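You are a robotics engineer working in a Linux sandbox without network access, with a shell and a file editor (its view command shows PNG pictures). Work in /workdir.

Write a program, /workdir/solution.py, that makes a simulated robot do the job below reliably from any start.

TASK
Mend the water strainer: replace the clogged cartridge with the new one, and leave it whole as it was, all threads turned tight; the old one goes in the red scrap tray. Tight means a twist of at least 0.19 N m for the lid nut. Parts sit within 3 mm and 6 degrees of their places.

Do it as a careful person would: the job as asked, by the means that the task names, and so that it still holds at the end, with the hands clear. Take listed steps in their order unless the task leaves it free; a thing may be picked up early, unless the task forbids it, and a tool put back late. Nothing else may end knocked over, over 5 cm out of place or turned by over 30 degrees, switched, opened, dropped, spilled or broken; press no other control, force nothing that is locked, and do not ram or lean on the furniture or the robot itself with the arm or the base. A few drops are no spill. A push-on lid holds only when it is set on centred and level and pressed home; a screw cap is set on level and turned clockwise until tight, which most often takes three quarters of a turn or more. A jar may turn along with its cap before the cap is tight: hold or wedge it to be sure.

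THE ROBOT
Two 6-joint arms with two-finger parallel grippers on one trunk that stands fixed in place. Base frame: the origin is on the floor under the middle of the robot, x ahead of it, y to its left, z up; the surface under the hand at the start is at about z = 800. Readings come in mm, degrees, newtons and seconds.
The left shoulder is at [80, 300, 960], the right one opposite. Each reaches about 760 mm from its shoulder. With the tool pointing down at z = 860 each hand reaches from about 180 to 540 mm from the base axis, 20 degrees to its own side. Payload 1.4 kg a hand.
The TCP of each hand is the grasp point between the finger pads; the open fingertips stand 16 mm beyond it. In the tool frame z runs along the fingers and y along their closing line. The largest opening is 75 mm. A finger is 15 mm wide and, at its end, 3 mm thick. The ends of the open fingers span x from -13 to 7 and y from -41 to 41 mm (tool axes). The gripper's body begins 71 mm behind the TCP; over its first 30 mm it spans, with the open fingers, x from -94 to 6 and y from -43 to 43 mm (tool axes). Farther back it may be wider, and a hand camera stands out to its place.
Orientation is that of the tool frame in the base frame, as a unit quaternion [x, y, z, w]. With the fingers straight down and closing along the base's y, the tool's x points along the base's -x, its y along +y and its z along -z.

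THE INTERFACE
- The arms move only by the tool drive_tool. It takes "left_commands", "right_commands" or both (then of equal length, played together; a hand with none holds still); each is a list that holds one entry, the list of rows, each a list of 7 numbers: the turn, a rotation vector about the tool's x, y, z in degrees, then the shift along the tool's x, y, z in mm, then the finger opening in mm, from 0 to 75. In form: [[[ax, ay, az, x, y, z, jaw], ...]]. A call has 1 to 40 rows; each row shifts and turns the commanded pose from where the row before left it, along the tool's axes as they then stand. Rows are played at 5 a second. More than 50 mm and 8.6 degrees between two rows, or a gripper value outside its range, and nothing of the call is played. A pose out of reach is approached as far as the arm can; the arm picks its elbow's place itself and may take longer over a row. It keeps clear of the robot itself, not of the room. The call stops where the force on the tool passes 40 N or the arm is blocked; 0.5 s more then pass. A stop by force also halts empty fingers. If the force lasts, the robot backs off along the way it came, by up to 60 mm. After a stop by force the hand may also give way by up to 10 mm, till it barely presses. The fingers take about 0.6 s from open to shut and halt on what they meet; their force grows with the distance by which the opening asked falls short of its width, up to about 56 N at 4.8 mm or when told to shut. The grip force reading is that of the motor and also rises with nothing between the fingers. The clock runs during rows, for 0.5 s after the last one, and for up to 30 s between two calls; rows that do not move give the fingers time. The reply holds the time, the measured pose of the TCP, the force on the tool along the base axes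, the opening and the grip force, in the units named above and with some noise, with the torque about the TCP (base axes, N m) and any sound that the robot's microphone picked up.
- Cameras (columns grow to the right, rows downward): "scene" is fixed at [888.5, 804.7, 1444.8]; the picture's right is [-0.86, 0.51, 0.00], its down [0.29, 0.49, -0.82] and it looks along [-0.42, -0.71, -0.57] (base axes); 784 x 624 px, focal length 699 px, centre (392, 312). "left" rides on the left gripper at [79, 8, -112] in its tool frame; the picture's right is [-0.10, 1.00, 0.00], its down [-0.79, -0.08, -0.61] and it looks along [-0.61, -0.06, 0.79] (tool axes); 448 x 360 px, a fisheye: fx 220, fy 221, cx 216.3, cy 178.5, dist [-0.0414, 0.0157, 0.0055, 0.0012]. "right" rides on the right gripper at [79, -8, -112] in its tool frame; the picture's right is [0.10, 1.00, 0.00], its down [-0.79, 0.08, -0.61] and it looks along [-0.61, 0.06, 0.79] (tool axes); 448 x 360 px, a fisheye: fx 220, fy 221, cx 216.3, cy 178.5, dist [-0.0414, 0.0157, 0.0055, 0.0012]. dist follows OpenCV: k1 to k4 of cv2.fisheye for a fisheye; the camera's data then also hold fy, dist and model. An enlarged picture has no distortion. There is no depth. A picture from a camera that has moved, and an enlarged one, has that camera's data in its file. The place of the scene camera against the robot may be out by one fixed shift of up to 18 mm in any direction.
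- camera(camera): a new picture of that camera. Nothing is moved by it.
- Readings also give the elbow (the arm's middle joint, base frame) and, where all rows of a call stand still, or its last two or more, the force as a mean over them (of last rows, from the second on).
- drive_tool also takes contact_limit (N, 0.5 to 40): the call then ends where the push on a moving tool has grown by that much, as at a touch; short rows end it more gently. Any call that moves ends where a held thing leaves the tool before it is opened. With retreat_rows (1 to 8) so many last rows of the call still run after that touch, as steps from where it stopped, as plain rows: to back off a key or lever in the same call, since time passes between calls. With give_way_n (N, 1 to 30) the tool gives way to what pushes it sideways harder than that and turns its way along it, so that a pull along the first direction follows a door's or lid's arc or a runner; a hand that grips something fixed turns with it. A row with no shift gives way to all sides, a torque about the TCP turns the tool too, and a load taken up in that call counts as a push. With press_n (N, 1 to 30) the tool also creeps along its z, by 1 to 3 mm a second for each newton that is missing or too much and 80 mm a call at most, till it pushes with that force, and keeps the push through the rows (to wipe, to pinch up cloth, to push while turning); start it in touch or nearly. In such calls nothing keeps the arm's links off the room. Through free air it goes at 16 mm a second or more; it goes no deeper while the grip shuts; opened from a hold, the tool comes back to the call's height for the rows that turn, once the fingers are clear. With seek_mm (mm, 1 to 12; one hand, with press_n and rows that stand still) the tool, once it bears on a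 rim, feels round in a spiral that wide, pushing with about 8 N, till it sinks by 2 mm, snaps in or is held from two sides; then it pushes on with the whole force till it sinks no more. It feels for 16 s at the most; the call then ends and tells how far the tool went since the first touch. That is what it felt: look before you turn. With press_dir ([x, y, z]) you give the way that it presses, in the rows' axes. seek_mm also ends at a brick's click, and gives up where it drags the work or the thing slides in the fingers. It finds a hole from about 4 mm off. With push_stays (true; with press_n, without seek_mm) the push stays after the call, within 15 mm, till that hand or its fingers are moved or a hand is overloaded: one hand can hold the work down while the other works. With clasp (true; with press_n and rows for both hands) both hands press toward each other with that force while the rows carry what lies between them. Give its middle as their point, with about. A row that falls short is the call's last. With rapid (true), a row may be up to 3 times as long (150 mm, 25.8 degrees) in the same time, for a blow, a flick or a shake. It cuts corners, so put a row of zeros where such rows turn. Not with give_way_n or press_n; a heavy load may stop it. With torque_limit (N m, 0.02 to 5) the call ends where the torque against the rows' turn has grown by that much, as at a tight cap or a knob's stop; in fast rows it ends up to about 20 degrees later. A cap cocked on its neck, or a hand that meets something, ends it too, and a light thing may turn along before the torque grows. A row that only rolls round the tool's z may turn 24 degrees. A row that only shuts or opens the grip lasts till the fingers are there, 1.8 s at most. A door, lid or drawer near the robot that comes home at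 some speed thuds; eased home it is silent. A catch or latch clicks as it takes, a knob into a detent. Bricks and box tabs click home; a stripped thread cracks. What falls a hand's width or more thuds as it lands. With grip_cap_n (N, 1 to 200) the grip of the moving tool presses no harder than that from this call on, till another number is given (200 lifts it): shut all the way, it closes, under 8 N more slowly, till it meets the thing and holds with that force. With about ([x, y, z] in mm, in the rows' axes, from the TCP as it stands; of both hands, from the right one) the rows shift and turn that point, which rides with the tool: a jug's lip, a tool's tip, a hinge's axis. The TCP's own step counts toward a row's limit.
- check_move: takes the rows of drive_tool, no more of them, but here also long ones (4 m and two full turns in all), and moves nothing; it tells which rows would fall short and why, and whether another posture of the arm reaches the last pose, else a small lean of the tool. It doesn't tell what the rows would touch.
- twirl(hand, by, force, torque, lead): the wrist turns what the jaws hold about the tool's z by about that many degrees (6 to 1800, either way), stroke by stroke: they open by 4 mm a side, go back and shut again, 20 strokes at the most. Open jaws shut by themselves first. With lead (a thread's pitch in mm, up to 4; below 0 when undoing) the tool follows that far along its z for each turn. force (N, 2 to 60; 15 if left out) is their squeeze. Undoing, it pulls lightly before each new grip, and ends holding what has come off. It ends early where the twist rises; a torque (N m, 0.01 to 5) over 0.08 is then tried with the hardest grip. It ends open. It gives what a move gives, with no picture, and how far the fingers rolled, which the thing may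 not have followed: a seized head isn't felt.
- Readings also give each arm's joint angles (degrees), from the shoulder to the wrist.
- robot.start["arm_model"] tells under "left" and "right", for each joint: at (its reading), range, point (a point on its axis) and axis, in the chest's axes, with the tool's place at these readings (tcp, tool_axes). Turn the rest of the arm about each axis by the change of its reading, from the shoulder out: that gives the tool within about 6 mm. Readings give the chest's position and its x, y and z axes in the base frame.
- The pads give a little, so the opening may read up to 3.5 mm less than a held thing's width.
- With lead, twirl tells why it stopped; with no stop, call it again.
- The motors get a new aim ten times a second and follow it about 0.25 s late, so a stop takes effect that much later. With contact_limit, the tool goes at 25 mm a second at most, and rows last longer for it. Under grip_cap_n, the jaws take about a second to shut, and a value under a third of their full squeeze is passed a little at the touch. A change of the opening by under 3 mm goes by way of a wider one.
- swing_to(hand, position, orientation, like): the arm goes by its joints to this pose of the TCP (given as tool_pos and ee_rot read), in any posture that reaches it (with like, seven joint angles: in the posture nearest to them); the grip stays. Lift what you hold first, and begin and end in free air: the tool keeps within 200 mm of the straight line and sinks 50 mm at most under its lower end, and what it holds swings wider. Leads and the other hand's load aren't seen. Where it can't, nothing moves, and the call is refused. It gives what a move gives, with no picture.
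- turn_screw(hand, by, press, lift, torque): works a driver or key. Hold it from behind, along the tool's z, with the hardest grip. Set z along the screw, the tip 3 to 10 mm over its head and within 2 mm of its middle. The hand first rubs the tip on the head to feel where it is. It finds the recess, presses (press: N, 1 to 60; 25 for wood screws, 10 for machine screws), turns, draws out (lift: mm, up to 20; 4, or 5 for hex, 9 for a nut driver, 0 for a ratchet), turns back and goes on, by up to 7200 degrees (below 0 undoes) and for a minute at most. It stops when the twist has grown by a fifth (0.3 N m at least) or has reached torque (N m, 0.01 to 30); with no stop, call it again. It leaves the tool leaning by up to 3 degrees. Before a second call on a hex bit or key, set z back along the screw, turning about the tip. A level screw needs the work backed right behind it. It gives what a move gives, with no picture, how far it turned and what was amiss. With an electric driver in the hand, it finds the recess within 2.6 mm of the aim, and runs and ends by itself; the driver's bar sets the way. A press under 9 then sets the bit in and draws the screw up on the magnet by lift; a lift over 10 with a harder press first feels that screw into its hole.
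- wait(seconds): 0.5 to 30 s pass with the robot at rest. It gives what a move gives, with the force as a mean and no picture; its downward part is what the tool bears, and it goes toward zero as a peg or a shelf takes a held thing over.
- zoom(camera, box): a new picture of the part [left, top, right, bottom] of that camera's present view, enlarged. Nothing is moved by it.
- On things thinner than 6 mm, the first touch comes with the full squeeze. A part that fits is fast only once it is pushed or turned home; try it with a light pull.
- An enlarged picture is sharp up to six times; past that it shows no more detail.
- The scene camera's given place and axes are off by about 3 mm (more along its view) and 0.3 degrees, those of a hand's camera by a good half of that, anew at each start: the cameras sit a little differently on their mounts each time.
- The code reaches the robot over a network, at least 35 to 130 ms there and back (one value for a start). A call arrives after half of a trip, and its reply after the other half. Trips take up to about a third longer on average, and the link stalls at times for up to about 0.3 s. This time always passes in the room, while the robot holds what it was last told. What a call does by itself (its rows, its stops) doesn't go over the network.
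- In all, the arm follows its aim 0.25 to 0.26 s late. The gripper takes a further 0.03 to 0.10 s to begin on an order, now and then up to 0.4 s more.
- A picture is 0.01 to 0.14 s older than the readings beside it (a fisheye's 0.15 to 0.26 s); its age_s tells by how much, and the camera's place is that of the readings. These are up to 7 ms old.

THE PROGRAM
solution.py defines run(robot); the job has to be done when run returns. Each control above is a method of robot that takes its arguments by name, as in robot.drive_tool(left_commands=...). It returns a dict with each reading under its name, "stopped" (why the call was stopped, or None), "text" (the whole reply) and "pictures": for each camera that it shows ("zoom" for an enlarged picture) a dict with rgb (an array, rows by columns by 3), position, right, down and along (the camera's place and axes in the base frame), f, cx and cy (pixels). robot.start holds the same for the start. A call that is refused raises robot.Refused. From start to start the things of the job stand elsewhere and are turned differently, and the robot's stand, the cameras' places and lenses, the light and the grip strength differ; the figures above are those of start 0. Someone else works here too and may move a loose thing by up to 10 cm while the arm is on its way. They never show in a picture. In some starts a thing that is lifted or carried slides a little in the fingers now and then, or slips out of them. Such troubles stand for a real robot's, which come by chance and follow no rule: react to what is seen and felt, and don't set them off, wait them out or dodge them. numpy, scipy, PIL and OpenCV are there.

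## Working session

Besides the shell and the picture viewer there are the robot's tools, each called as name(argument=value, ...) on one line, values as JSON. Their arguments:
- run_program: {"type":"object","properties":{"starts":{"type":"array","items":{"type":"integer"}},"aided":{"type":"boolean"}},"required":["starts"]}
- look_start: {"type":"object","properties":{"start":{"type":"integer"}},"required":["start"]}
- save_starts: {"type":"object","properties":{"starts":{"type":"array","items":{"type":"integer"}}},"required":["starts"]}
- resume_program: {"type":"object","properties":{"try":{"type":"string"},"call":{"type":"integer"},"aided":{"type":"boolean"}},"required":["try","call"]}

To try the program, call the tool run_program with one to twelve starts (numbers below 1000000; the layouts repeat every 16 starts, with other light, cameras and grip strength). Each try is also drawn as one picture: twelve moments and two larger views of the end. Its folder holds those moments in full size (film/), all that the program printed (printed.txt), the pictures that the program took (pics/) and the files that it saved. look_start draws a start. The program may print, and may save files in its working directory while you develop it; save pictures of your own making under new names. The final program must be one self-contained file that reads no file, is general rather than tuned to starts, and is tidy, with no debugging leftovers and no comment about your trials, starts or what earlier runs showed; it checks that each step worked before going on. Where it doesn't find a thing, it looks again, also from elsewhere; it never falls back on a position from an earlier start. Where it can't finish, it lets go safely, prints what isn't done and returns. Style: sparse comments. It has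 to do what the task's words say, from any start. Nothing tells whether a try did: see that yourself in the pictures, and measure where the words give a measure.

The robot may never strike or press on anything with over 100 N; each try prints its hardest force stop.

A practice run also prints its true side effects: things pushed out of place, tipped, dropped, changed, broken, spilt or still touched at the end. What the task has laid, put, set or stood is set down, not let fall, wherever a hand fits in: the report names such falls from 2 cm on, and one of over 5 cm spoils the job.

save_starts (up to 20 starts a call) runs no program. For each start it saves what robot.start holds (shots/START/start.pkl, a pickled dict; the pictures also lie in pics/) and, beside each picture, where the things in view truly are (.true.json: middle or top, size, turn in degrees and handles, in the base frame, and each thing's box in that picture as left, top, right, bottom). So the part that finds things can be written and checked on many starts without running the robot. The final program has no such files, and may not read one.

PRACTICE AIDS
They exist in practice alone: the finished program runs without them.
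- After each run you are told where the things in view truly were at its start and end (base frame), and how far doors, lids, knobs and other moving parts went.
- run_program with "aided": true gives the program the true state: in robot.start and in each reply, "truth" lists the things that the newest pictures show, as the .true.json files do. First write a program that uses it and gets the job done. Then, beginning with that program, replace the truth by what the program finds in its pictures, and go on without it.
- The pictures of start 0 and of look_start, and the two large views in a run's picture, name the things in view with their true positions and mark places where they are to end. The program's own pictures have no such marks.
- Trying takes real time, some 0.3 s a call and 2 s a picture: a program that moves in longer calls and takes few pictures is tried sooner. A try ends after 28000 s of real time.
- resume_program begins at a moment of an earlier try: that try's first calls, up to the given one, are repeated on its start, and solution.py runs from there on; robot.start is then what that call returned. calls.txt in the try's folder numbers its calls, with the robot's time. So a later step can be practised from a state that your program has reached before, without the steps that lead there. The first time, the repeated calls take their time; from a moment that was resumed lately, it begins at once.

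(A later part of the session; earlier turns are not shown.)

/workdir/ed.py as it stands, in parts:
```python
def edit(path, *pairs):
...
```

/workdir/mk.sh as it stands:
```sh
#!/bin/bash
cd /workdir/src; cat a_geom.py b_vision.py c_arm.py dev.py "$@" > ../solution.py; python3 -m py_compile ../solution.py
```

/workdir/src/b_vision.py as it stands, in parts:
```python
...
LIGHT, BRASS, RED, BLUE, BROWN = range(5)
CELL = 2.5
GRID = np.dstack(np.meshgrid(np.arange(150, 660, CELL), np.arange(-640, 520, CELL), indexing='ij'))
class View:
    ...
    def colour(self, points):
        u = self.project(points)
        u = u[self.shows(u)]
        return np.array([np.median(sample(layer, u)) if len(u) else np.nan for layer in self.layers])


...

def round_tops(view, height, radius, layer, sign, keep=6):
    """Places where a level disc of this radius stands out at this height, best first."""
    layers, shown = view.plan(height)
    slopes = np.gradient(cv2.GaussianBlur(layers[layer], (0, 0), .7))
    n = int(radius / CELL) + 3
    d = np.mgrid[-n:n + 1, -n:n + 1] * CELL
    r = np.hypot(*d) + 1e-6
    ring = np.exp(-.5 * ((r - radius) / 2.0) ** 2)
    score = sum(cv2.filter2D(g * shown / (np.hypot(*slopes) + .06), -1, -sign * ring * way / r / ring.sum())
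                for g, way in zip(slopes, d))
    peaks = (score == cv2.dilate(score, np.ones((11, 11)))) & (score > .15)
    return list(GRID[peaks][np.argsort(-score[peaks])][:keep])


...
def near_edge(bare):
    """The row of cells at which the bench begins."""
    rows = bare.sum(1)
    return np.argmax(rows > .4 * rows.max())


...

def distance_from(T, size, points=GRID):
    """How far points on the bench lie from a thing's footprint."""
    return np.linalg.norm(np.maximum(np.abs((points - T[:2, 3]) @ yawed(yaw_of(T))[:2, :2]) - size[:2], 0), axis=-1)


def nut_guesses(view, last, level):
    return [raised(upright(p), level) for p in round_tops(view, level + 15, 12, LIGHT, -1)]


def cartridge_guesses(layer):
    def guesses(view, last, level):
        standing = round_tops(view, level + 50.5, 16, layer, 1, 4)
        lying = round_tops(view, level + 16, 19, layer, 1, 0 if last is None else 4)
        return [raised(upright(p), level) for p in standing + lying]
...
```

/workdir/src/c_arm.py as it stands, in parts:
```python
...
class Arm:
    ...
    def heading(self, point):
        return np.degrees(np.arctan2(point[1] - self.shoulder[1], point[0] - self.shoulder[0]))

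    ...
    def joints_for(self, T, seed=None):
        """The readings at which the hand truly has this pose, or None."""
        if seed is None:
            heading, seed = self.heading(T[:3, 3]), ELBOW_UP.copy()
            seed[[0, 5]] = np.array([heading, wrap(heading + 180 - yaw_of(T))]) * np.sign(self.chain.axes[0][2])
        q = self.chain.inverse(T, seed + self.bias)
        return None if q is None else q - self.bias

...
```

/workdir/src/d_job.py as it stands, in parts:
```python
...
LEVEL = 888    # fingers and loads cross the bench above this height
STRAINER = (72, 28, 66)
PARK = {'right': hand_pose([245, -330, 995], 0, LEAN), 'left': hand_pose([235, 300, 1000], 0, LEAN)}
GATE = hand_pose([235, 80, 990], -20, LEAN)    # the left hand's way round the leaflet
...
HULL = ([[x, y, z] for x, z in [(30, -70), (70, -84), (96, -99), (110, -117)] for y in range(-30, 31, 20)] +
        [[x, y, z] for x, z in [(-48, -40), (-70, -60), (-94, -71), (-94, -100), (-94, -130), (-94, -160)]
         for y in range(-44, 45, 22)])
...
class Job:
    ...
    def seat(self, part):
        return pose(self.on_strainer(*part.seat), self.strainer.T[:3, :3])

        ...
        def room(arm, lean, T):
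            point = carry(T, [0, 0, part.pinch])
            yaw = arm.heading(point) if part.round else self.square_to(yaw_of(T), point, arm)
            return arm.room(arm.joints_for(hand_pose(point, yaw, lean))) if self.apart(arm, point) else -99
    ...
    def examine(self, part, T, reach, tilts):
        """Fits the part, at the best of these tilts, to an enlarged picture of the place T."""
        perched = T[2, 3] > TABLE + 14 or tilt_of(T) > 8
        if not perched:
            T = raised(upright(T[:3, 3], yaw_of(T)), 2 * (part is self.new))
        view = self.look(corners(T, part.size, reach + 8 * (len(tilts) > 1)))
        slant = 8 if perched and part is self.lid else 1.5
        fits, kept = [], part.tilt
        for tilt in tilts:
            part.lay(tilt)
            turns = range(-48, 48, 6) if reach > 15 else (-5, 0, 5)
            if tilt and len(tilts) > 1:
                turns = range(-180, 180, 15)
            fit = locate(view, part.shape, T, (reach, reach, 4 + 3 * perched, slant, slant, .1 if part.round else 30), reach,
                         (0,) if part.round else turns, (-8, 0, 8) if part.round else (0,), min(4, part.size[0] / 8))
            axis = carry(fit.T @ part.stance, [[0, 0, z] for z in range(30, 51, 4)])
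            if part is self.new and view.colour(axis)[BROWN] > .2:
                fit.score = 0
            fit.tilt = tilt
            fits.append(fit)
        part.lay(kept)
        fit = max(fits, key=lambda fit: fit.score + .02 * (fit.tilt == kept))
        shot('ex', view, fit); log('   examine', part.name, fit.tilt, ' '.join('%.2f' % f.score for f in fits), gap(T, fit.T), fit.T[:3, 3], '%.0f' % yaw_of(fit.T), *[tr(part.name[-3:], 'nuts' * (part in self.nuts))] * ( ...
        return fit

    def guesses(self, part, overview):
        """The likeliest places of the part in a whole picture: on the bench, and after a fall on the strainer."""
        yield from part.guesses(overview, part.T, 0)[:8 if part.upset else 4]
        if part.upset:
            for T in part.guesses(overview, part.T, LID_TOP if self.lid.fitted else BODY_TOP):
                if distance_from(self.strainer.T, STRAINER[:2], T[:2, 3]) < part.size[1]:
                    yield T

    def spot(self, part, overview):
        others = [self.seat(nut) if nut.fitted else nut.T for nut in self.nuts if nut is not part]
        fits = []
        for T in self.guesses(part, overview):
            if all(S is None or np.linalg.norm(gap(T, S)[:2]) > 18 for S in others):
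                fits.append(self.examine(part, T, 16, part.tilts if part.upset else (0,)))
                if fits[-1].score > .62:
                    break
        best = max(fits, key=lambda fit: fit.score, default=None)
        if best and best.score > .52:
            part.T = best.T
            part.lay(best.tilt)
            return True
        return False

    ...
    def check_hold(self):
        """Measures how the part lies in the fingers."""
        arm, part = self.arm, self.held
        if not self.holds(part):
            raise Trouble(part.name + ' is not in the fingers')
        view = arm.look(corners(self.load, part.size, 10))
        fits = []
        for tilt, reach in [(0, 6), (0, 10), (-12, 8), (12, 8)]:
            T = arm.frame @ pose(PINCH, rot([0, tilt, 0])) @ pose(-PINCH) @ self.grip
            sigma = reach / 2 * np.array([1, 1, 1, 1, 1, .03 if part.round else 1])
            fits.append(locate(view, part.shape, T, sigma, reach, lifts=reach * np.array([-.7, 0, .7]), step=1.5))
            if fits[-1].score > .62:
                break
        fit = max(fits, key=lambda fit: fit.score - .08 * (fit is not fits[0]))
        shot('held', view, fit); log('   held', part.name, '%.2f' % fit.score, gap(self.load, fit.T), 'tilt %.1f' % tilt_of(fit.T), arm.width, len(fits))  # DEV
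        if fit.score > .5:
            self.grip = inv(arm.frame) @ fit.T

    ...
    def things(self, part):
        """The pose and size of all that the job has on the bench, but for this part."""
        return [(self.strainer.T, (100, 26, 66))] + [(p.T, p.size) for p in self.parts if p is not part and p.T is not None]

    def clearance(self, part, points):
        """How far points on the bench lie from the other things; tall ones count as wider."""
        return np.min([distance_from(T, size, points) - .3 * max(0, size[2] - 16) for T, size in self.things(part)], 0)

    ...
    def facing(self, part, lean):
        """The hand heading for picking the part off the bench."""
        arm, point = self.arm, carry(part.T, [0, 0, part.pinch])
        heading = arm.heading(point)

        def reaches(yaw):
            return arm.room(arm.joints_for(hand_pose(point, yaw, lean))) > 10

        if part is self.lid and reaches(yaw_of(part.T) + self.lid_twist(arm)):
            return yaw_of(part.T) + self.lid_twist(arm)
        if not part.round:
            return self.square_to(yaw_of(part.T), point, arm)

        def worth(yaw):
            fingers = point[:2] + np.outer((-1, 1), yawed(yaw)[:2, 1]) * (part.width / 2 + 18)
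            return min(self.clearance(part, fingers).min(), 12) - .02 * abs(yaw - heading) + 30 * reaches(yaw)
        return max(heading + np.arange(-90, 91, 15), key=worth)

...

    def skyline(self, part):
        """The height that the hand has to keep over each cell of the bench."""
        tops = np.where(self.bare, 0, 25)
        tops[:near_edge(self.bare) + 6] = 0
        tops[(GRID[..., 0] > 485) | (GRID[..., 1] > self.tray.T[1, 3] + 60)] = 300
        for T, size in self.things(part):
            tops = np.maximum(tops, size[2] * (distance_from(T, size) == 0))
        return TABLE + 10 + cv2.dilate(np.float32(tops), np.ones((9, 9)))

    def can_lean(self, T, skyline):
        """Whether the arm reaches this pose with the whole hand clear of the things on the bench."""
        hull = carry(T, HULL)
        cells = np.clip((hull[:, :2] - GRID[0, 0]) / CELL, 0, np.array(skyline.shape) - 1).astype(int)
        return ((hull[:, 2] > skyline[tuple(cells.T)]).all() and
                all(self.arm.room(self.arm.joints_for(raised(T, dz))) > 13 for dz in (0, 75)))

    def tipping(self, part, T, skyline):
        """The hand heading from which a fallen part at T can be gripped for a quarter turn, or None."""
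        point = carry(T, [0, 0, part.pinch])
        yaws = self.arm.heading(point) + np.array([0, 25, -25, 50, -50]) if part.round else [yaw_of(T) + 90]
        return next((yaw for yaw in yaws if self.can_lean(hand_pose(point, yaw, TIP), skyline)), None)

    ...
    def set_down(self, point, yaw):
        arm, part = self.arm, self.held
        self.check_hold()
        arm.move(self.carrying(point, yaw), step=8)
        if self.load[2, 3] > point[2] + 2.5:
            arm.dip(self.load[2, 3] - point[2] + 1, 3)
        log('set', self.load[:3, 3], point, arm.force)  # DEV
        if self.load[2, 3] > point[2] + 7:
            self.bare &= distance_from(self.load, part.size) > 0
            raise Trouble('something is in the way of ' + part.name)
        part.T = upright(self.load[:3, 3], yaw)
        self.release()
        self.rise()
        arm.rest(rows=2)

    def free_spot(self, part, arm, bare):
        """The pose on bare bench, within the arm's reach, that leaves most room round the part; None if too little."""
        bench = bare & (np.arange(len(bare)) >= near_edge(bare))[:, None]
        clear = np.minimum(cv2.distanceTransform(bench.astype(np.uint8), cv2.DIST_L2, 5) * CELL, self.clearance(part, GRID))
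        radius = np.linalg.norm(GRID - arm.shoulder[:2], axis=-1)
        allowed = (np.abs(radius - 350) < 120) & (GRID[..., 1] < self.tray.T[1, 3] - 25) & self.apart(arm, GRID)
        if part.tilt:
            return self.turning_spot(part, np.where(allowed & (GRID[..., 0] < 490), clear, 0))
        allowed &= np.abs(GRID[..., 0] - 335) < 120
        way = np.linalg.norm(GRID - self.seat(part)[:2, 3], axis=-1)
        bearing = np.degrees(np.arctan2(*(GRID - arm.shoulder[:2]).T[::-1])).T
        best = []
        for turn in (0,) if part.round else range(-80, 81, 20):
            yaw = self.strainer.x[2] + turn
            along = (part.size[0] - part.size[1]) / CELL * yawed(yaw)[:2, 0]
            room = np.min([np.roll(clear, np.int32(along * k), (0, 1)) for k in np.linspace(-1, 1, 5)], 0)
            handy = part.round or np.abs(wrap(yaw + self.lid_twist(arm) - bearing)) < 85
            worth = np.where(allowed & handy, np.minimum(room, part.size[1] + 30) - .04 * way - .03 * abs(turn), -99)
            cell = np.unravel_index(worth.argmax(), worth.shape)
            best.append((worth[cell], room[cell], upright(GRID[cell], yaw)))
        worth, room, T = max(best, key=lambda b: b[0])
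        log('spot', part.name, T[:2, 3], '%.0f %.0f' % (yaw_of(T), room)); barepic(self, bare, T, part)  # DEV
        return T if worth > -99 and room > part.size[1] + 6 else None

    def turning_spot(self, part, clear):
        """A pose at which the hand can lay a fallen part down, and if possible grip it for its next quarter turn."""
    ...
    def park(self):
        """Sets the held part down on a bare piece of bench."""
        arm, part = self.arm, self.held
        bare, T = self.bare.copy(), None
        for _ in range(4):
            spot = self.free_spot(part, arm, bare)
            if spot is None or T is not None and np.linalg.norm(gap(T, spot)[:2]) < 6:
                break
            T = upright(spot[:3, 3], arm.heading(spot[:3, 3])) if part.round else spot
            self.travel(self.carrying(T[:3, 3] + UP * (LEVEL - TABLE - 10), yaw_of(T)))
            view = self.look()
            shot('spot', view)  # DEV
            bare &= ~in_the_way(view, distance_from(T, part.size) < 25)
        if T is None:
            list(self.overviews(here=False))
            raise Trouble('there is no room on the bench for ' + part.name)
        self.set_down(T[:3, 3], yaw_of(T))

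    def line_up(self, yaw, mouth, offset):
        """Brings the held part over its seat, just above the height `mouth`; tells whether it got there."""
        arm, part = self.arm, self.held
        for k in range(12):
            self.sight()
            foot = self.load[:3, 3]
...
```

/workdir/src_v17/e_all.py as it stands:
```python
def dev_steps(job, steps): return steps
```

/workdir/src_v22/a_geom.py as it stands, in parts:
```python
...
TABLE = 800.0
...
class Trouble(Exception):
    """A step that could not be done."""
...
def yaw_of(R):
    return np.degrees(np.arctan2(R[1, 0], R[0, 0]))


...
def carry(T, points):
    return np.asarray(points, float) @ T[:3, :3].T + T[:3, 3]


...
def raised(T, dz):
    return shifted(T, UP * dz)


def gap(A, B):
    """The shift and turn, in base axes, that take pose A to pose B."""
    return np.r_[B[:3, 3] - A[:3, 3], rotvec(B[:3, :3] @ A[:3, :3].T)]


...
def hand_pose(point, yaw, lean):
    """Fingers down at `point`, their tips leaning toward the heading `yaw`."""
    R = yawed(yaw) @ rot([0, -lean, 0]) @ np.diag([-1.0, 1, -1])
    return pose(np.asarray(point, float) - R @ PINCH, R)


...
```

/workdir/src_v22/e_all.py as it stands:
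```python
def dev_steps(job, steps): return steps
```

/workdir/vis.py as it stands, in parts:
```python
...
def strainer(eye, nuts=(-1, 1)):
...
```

View /workdir/runs/023_start14/film/03_96s.png

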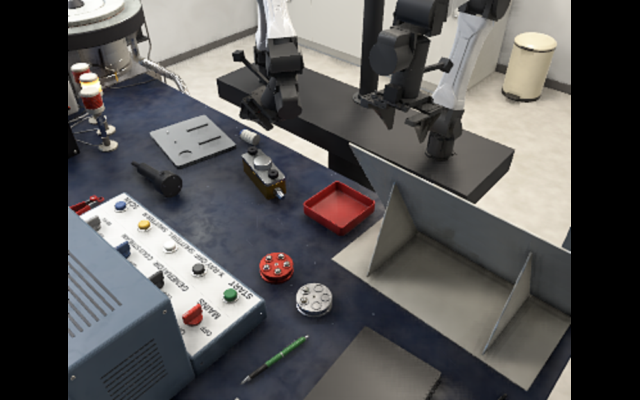

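```bash
cd /workdir && cat ed.py && python3 - <<'E'
from ed import edit
edit('d_job.py',
"""        if part.upset:
            for T in part.guesses(overview""","""        if part.upset and part not in (self.old, self.new):
            for T in part.guesses(overview""",
"""        fits = []
        for T in self.guesses(part, overview):
            if all(S is None or np.linalg.norm(gap(T, S)[:2]) > 18 for S in others):
                fits.append(self.examine(part, T, 16, part.tilts if part.upset else (0,)))
                if fits[-1].score > .62:
                    break
""","""        fits = []
        for T in self.guesses(part, overview):
            if not self.taken(part, T):
                fits.append(self.examine(part, T, 16, part.tilts if part.upset else (0,)))
                if fits[-1].score > .62:
                    break
""",
"""    def spot(self, part, overview):
        others = [self.seat(nut) if nut.fitted else nut.T for nut in self.nuts if nut is not part]
""","""    def taken(self, part, T):
        \"\"\"Whether another nut is known to be at this place.\"\"\"
        others = [self.seat(nut) if nut.fitted else nut.T for nut in self.nuts if nut is not part]
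        return part is not self.lid and any(S is not None and np.linalg.norm(gap(T, S)[:2]) < 20 for S in others)

    def spot(self, part, overview):
""",
"""            if part is self.new and view.colour(axis)[BROWN] > .2:
""","""            if part is self.new and view.colour(axis)[BROWN] > .2 or self.taken(part, fit.T):
""",
"""            raise Trouble(part.name + ' is not in the fingers')
        view""","""            raise Trouble(part.name + ' is not in the fingers')
        if part.tilt:
            return
        view""",
("    def skyline(self, part):","    def tipping("),
'''    def skyline(self, part):
        """The height that the hand has to keep over each cell of the bench; things far from the work count as tall."""
        x, y = GRID[..., 0], GRID[..., 1]
        tops = np.select([self.bare, x < 470, y > self.strainer.x[1] - 330], [0, 25, 60], 300)
        tops[:near_edge(self.bare) + 6] = 0
        tops[(x < TRUNK) | (y > self.tray.T[1, 3] + 60)] = 300
        for T, size in self.things(part):
            tops = np.maximum(tops, size[2] * (distance_from(T, size) == 0))
        return TABLE + 10 + cv2.dilate(np.float32(tops), np.ones((9, 9)))

    def can_lean(self, T, skyline):
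        """Whether the arm reaches this pose with the whole hand clear of the things on the bench."""
        hull = carry(T, HULL)
        return ((hull[:, 2] > at_cells(skyline, hull[:, :2])).all() and
                all(self.arm.room(self.arm.joints_for(raised(T, dz))) > 13 for dz in (0, 75)))

''',
"""        heading = arm.heading(point)

        def reaches(yaw):""","""        heading, skyline = arm.heading(point), self.skyline(part)

        def reaches(yaw):""",
"""            return min(self.clearance(part, fingers).min(), 12) - .02 * abs(yaw - heading) + 30 * reaches(yaw)
""","""            walled = at_cells(skyline, carry(hand_pose(point, yaw, lean), HULL)[:, :2]).max() > TABLE + 100
            return min(self.clearance(part, fingers).min(), 12) - .02 * abs(yaw - heading) + 30 * reaches(yaw) - 8 * walled
""",
"""        if part.tilt:
            return self.turning_spot(part, np.where(allowed & (GRID[..., 0] < 490), clear, 0))
        allowed &= np.abs(GRID[..., 0] - 335) < 120
""","""        camera = GRID + (GRID - arm.shoulder[:2]) * 115 / radius[..., None]
        allowed &= (np.abs(GRID[..., 0] - 335) < 120) & (at_cells(self.skyline(part), camera) < TABLE + 100)
        if part.tilt:
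            return self.turning_spot(part, clear * allowed)
""",
"""        self.set_down(T[:3, 3], yaw_of(T))

    def line_up""","""        try:
            self.set_down(T[:3, 3], yaw_of(T))
        except Trouble:
            self.bare &= distance_from(T, part.size) > 0
            raise

    def line_up""",
"""            self.bare &= distance_from(self.load, part.size) > 0
            raise Trouble('something""","""            raise Trouble('something""",
"STRAINER = (72, 28, 66)\n","TRUNK = 185    # the robot's own stand ends short of this x\nSTRAINER = (72, 28, 66)\n")
edit('b_vision.py',
"def distance_from(","""def at_cells(layer, points):
    \"\"\"The values that a map of the bench has under these points.\"\"\"
    cells = np.clip((points - GRID[0, 0]) / CELL, 0, np.array(layer.shape) - 1).astype(int)
    return layer[cells[..., 0], cells[..., 1]]


def distance_from(""",
'''def round_tops(view, height, radius, layer, sign, keep=6):
    """Places where a level disc of this radius stands out at this height, best first."""''',
'''def round_tops(view, last, height, radius, layer, sign, keep=6):
    """Places where a level disc of this radius stands out at this height; the best and those near `last` first."""''',
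"""    return list(GRID[peaks][np.argsort(-score[peaks])][:keep])
""","""    way = 0 if last is None else np.clip(distance_from(last, (0, 0), GRID[peaks]), 50, 250)
    return list(GRID[peaks][np.argsort(.0015 * way - score[peaks])][:keep])
""",
"round_tops(view, level + 15","round_tops(view, last, level + 15",
"round_tops(view, level + 50.5","round_tops(view, last, level + 50.5",
"round_tops(view, level + 16","round_tops(view, last, level + 16")
E
cat mock.py | head -80; cat t33.py
```

```text
def edit(path, *pairs):
    s = open('/workdir/src/' + path).read()
    for old, new in zip(pairs[::2], pairs[1::2]):
        if isinstance(old, tuple):
            a = s.index(old[0]); old = s[a:s.index(old[1], a + 1)] if old[1] else s[a:]
        assert s.count(old) == 1, (s.count(old), old)
        s = s.replace(old, new)
    open('/workdir/src/' + path, 'w').write(s)
import sys, os, importlib.util, numpy as np, cv2
from tools import truth, start
N=int(sys.argv[1]); os.makedirs('/tmp/mock/%d'%N,exist_ok=True); os.chdir('/tmp/mock/%d'%N); os.system('rm -rf dbg')
spec=importlib.util.spec_from_file_location('sol',os.environ.get('SOL','/workdir/solution.py')); S=importlib.util.module_from_spec(spec); spec.loader.exec_module(S)
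from scipy.spatial.transform import Rotation
globals().update({k:v for k,v in S.__dict__.items() if not k.startswith('__') and k not in('start','truth')})
rng=np.random.default_rng(N)
if len(sys.argv)<3: S.shot=lambda *a:None
class Mock:
    class Refused(Exception): pass
    def __init__(s):
        s.start=start(N); s.t=0; tr={o['name']:o for o in truth(N)+truth((N+16)%32)}; s.tr=tr; tr.setdefault('scrap tray',dict(centre=[405,155],yaw=-90))
        def P(n,z): o=tr[n]; return pose([*o['centre'][:2],z],yawed(o['yaw']))
        s.B=P('strainer body',800); s.tray=P('scrap tray',800); s.board=P('spares board',800) if 'spares board' in tr else pose([400,-400,800])
        s.parts={'lid':raised(s.B,42),'old':raised(s.B,8),'new':P('new cartridge',800),1:s.B@pose([56,0,50]),-1:s.B@pose([-56,0,50])}
        s.thread={1:[1,0.],-1:[-1,0.]}
        s.A={}
        for side in('left','right'):
            a=Arm(s,side); a.cmd=a.read.copy(); a.bias=rng.normal(0,1,6)*[.7,.7,1,2,2,2]; a.part=None; a.cam=dict(s.start['pictures'][side]); a.cam0=a.read.copy(); a.cap=200; a.tz=0; s.A[side]=a
        s.worst=99; n=int(os.environ.get('SLIP',0)); s.slips={k:n for k in s.parts}; s.moves=dict(s.slips)
    def support(s,k,T):
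        p=carry(inv(s.B),T[:3,3])
        if k in(1,-1) and abs(abs(p[0])-56)<14 and abs(p[1])<14: return 854 if np.hypot(abs(p[0])-56,p[1])<3 else 861
        if k=='lid' and np.hypot(*p[:2])<20: return 842 if np.hypot(*p[:2])<4 else 861
        if k in('new','old') and np.hypot(*p[:2])<20: return 808 if np.hypot(*p[:2])<4 or p[2]<35 else 842
        return 804 if np.linalg.norm(T[:2,3]-s.tray[:2,3])<50 else 800
    def reply(s):
        r={'t':s.t,'stopped':None,'text':''}
        for side,a in s.A.items():
            T=a.chain.forward(a.q); r.update({side+'_tool_pos':T[:3,3],side+'_ee_rot':Rotation.from_matrix(T[:3,:3]).as_quat(),side+'_joint angles':list(np.insert(a.q,2,0)),side+'_grip_width':a.width,side+'_ft_force':[0,0,0],side+'_ft_torque':[0,0,a.tz]})
        return r
    def swing_to(s,hand,position,orientation,like=None):
        s.A[hand].cmd=pose(position,Rotation.from_quat(orientation).as_matrix()); return s.reply()
    def drive_tool(s,rapid=False,grip_cap_n=None,torque_limit=None,**k):
        (key,(rows,)),=k.items(); a=s.A[key.split('_')[0]]; assert len(rows)<=40; a.cap=grip_cap_n or a.cap; text=''
        W={'lid':(18,43.8),'old':(45,31),'new':(45,31),1:(11,23.5),-1:(11,23.5)}
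        for r in rows:
            assert 0<=r[6]<=75 and np.linalg.norm(r[3:6])<=50*(1+2*rapid) and np.linalg.norm(r[:3])<=8.6*(1+2*rapid)
            a.cmd=a.cmd@pose(r[3:6],rot(r[:3])); aim=a.chain.inverse(a.cmd,a.q); s.t+=.2
            if aim is None or (aim<a.chain.low).any() or (aim>a.chain.high).any(): print('OUT OF REACH',aim); text='out of reach'; continue
            before=a.T; q0=a.q; a.q=np.clip(a.q,aim-FRICTION*1.1,aim+FRICTION*1.1); a.tz=0
            if a.part is not None and r[6]>W[a.part][1]:
                T=s.parts[a.part]; k=a.part
                if k not in s.thread:
                    z=s.support(k,T); p=carry(inv(s.B),T[:3,3])
                    if T[2,3]-z>4: print('FALL',k,T[2,3]-z)
                    s.parts[k]=pose([*T[:2,3],z],yawed(yaw_of(T)))
                    if z==854: s.thread[k]=[np.sign(p[0]),1440.]; s.parts[k]=s.B@pose([56*np.sign(p[0]),0,54])
                    if z in(842,808): s.parts[k]=raised(s.B,z-800)
                a.part=None
            if a.part is None and r[6]==0:
                for k,T in s.parts.items():
                    if np.linalg.norm(carry(T,[0,0,W[k][0]])-a.pinch)<6.5 and not(k in('old','new') and np.linalg.norm(gap(s.parts['lid'],raised(s.B,42))[:3])<5): a.part=k; a.grip=inv(a.T)@T
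            a.width=r[6] if a.part is None else W[a.part][1]
            k=a.part
            if k in s.thread:
                th=s.thread[k]; d=wrap(yaw_of(a.T)-yaw_of(before)); lim=-10-(min(a.cap,56)/56*.6)/.02; th[1]=min(max(th[1]+d,min(lim,th[1])),1440)
                if d<=.05: a.tz=.06+max(0,-10-th[1])*.02
                s.parts[k]=s.B@pose([56*th[0],0,50+max(0,th[1])/360])
                if a.pinch[2]-(s.parts[k][2,3]+12)>4:
                    if th[1]>=1440: del s.thread[k]; a.grip=inv(before)@pose(s.parts[k][:3,3])
                    else: a.q[1:3]=q0[1:3]
                elif a.pinch[2]<s.parts[k][2,3]+9: a.q[1:3]=q0[1:3]
            elif k is not None:
                for _ in range(2):
                    T=a.T@a.grip; z=s.support(k,T)
                    if T[2,3]<z: a.q[1]+=(z-T[2,3])/a.levers(T[:3,3])[2,1]
                s.parts[k]=a.T@a.grip
            if a.part is not None and a.part not in s.thread and s.slips.get(a.part,0)>0 and rng.random()<.06:
                k=a.part; T=s.parts[k]; p=carry(inv(s.B),T[:3,3])
                if T[2,3]>830 and (abs(p[0])>150 or abs(p[1])>70) and (k=='old' or np.linalg.norm(T[:2,3]-s.tray[:2,3])>110):
                    s.slips[k]-=1; s.parts[k]=pose([*(T[:2,3]+rng.normal(0,10,2)),s.support(k,T)],yawed(yaw_of(T)+rng.normal(0,15))); a.part=None; a.width=0; print('SLIP',k,S.CALLS[0])
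                    a.cmd=a.chain.forward(a.q); r=s.reply(); r['stopped']='left the tool'; return r
            for k,T in s.parts.items():
                if s.moves.get(k,0)>0 and a.part is None and T[2,3]<803 and np.linalg.norm(T[:2,3]-a.pinch[:2])<120 and rng.random()<.02:
                    S2=shifted(T,[*rng.uniform(-70,70,2),0]); p=carry(inv(s.B),S2[:3,3]); m=60*(k=='lid')
                    if S2[0,3]>250+m and(abs(p[0])>120+m or abs(p[1])>50+m) and np.linalg.norm(S2[:2,3]-s.tray[:2,3])>100+m and all(np.linalg.norm(S2[:2,3]-O[:2,3])>40+60*('lid' in(k,j)) for j,O in s.parts.items() if j!=k):
                        s.moves[k]-=1; s.parts[k]=S2; print('MOVE',k,S.CALLS[0])
            if a.side=='left':
                H=carry(a.T,[[x,y,z] for x,y,z in[(0,41,16),(0,-41,16),(-94,70,-71),(-94,-70,-71),(6,70,-71),(6,-70,-71),(100,25,-112),(100,-25,-112),(-140,0,-230)]])
import sys,glob,os,importlib.util,re,time
os.makedirs('/tmp/w',exist_ok=True); os.chdir('/tmp/w'); sys.path.insert(0,'/workdir')
from tools import start,truth,tile,save
spec=importlib.util.spec_from_file_location('sol','/workdir/solution.py'); S=importlib.util.module_from_spec(spec); spec.loader.exec_module(S)
globals().update({k:v for k,v in S.__dict__.items() if not k.startswith('__') and k not in('start','truth')})
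class R: pass
ims=[]
for s in (3,16,11,12,9,23,13,18,20,22,26,30):
    r=R(); r.start=start(s); job=Job(r); txt=open(f'/workdir/runs/022_start{s}/out.txt').read()
    f=sorted(glob.glob(f'/workdir/runs/022_start{s}/dbg/*map.jpg'))[0]
    im=cv2.imread(f)[::-1,::-1,::-1].astype(int); job.bare=((np.abs(im-120).max(-1)<50)|((im[...,1]>200)&(im[...,0]<80)))
    job.bare=cv2.morphologyEx(job.bare.astype(np.uint8),cv2.MORPH_CLOSE,np.ones((3,3)))>0
    num=lambda t:[float(v) for v in re.findall(r'-?\d+\.?\d*',t)]
    v=num(re.search(r'survey (.*)',txt).group(1)); job.tray.T=upright(v[:2]); job.strainer.x=np.array(v[6:9])
    lid=num(re.findall(r'spot the lid (.*)',txt)[-1]); job.lid.T=upright(lid[:2],lid[2])
    nuts=[num(t) for t in re.findall(r'spot a nut (.*)',txt)]; job.nuts[0].T=upright(nuts[0]); job.nuts[1].T=upright(nuts[-1])
    part=job.new
    if len(sys.argv)>1: part=job.nuts[0]; job.lid.T=None; job.bare|=False
    room=job.skyline(part); out=np.dstack([np.uint8(np.clip(150-2*(room-810),0,255))]*3); res=[]
    for arm,col in ((job.right,(255,0,0)),(job.left,(0,200,255))):
        job.arm=arm; part.lay(106 if len(sys.argv)>1 else 16); job.grip=inv(hand_pose([0,0,part.pinch],90,-36)); job.held=part
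        ok=[]
        def ts(part,clear):
            allowed=clear>part.size[1]+8
            for p in GRID[::8,::8][allowed[::8,::8]]:
                good=[t for t in (80,-80,90,-90,100,-100,110,-110,120,-120) if job.can_lean(job.carrying([*p,800],arm.heading(p)-90+t),room)]
                c=((p-GRID[0,0])/CELL).astype(int); cv2.circle(out,(int(c[1]),int(c[0])),2 if good else 1,col if good else (255,255,255),-1); ok.append(len(good))
        job.turning_spot=ts; job.free_spot(part,arm,job.bare); res.append((len(ok),sum(o>0 for o in ok)))
    print(s,res); out=out[::-1,::-1].copy(); cv2.putText(out,str(s),(5,18),0,.6,(255,255,0),2); ims.append(np.pad(out,((3,3),(3,3),(0,0)),constant_values=200))
save('/workdir/v/a.png',tile(ims,3))
```

```bash
cd /workdir && ./mk.sh d_job.py e_x6.py && time python3 t33.py nut 2>&1 | tail -13
```

```text
3 [(108, 65), (28, 10)]
16 [(60, 28), (30, 1)]
11 [(111, 53), (26, 0)]
12 [(92, 10), (78, 41)]
9 [(109, 80), (24, 0)]
23 [(150, 95), (41, 6)]
13 [(58, 4), (87, 66)]
18 [(101, 27), (50, 2)]
20 [(108, 29), (30, 0)]
22 [(109, 47), (49, 23)]
26 [(130, 39), (96, 65)]
30 [(83, 10), (49, 2)]
real	0m17.989s
user	0m17.622s
sys	0m0.256s
```

View /workdir/v/a.png

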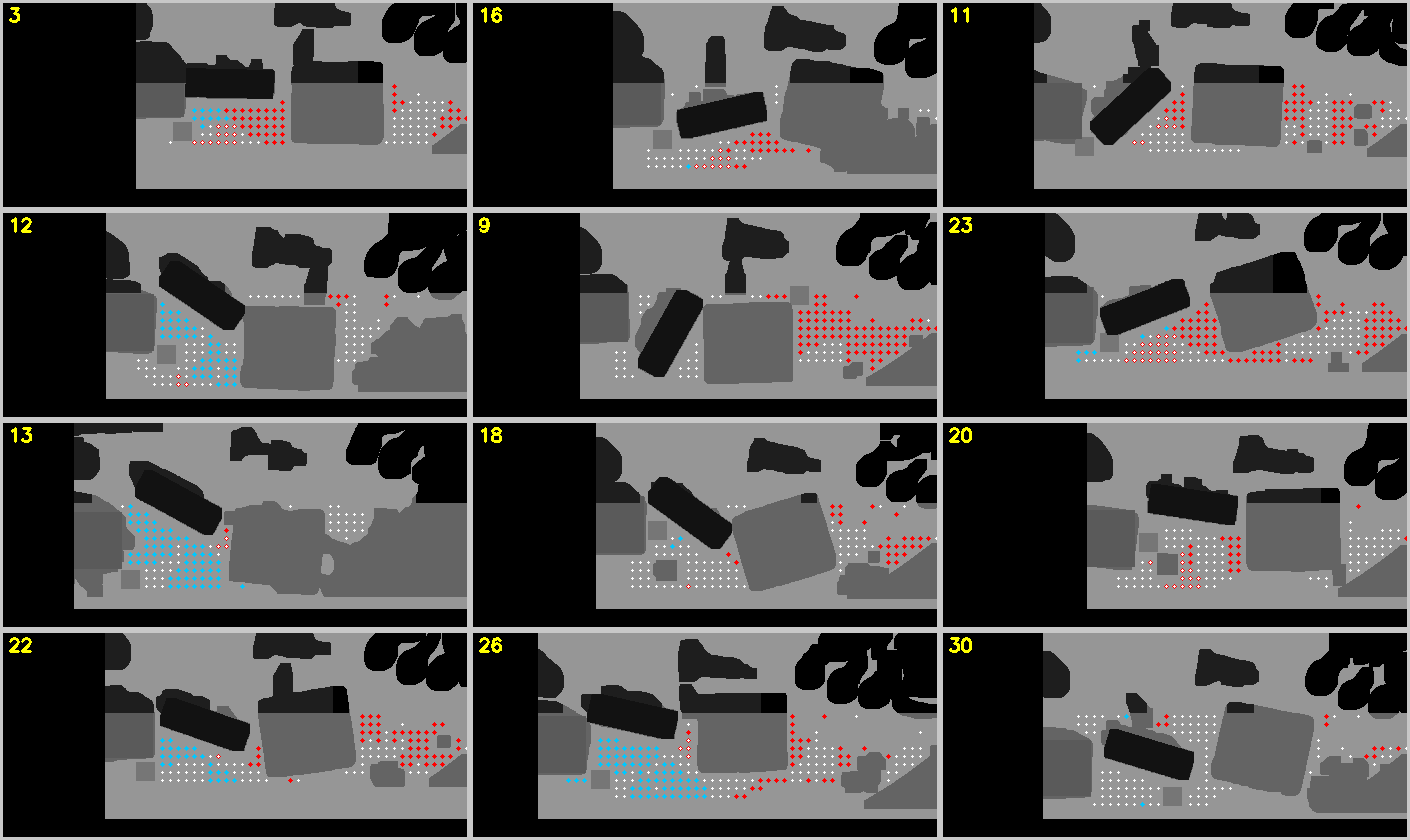

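```bash
cd /workdir && nproc && ./mk.sh d_job.py e_all.py && (for n in 0 9 13 15; do (timeout 550 python3 mock.py $n > /tmp/mock_$n.txt 2>&1 &) ; done; sleep 1; while pgrep -f mock.py >/dev/null; do sleep 5; done; for n in 0 9 13 15; do echo == $n; tail -4 /tmp/mock_$n.txt | cut -c1-200; grep -E 'TROUBLE' /tmp/mock/$n/out.txt | cut -c1-160| head -5; done)
```

```text
2
== 0
The strainer is mended.
0 t 632 calls 402 leaflet 99 {-1: [np.float64(-1.0), np.float64(-28.436505810176953)], 1: [np.float64(1.0), np.float64(-28.71499292350478)]} {'lid': [0.0, 0.0, 42.0], 'old': [14.0, -1.0, 4.0], 'new': 
== 9
The strainer is mended.
9 t 689 calls 450 leaflet 19 {-1: [np.float64(-1.0), np.float64(-28.427981838206733)], 1: [np.float64(1.0), np.float64(-28.516883768602952)]} {'lid': [0.0, 0.0, 42.0], 'old': [13.0, 0.0, 4.0], 'new': 
== 13
The strainer is mended.
13 t 648 calls 407 leaflet 99 {-1: [np.float64(-1.0), np.float64(-28.43644461774224)], 1: [np.float64(1.0), np.float64(-28.542533728773492)]} {'lid': [0.0, 0.0, 42.0], 'old': [13.0, 3.0, 4.0], 'new': 
== 15
The strainer is mended.
15 t 656 calls 418 leaflet 99 {-1: [np.float64(-1.0), np.float64(-28.72681552511213)], 1: [np.float64(1.0), np.float64(-28.387897208843896)]} {'lid': [0.0, 0.0, 42.0], 'old': [15.0, 0.0, 4.0], 'new': 
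```

```bash
cd /workdir && ./mk.sh d_job.py e_all.py && tail -3 solution.py && ls runs | tail -3 && rm -rf src_v24 && cp -r src src_v24
```

```text
    job.leave()
    log('end', tr('nuts', 'r lid', 'body', 'cartridge'))  # DEV
def dev_steps(job, steps): return steps
023_start3
023_start4
023_start9
```

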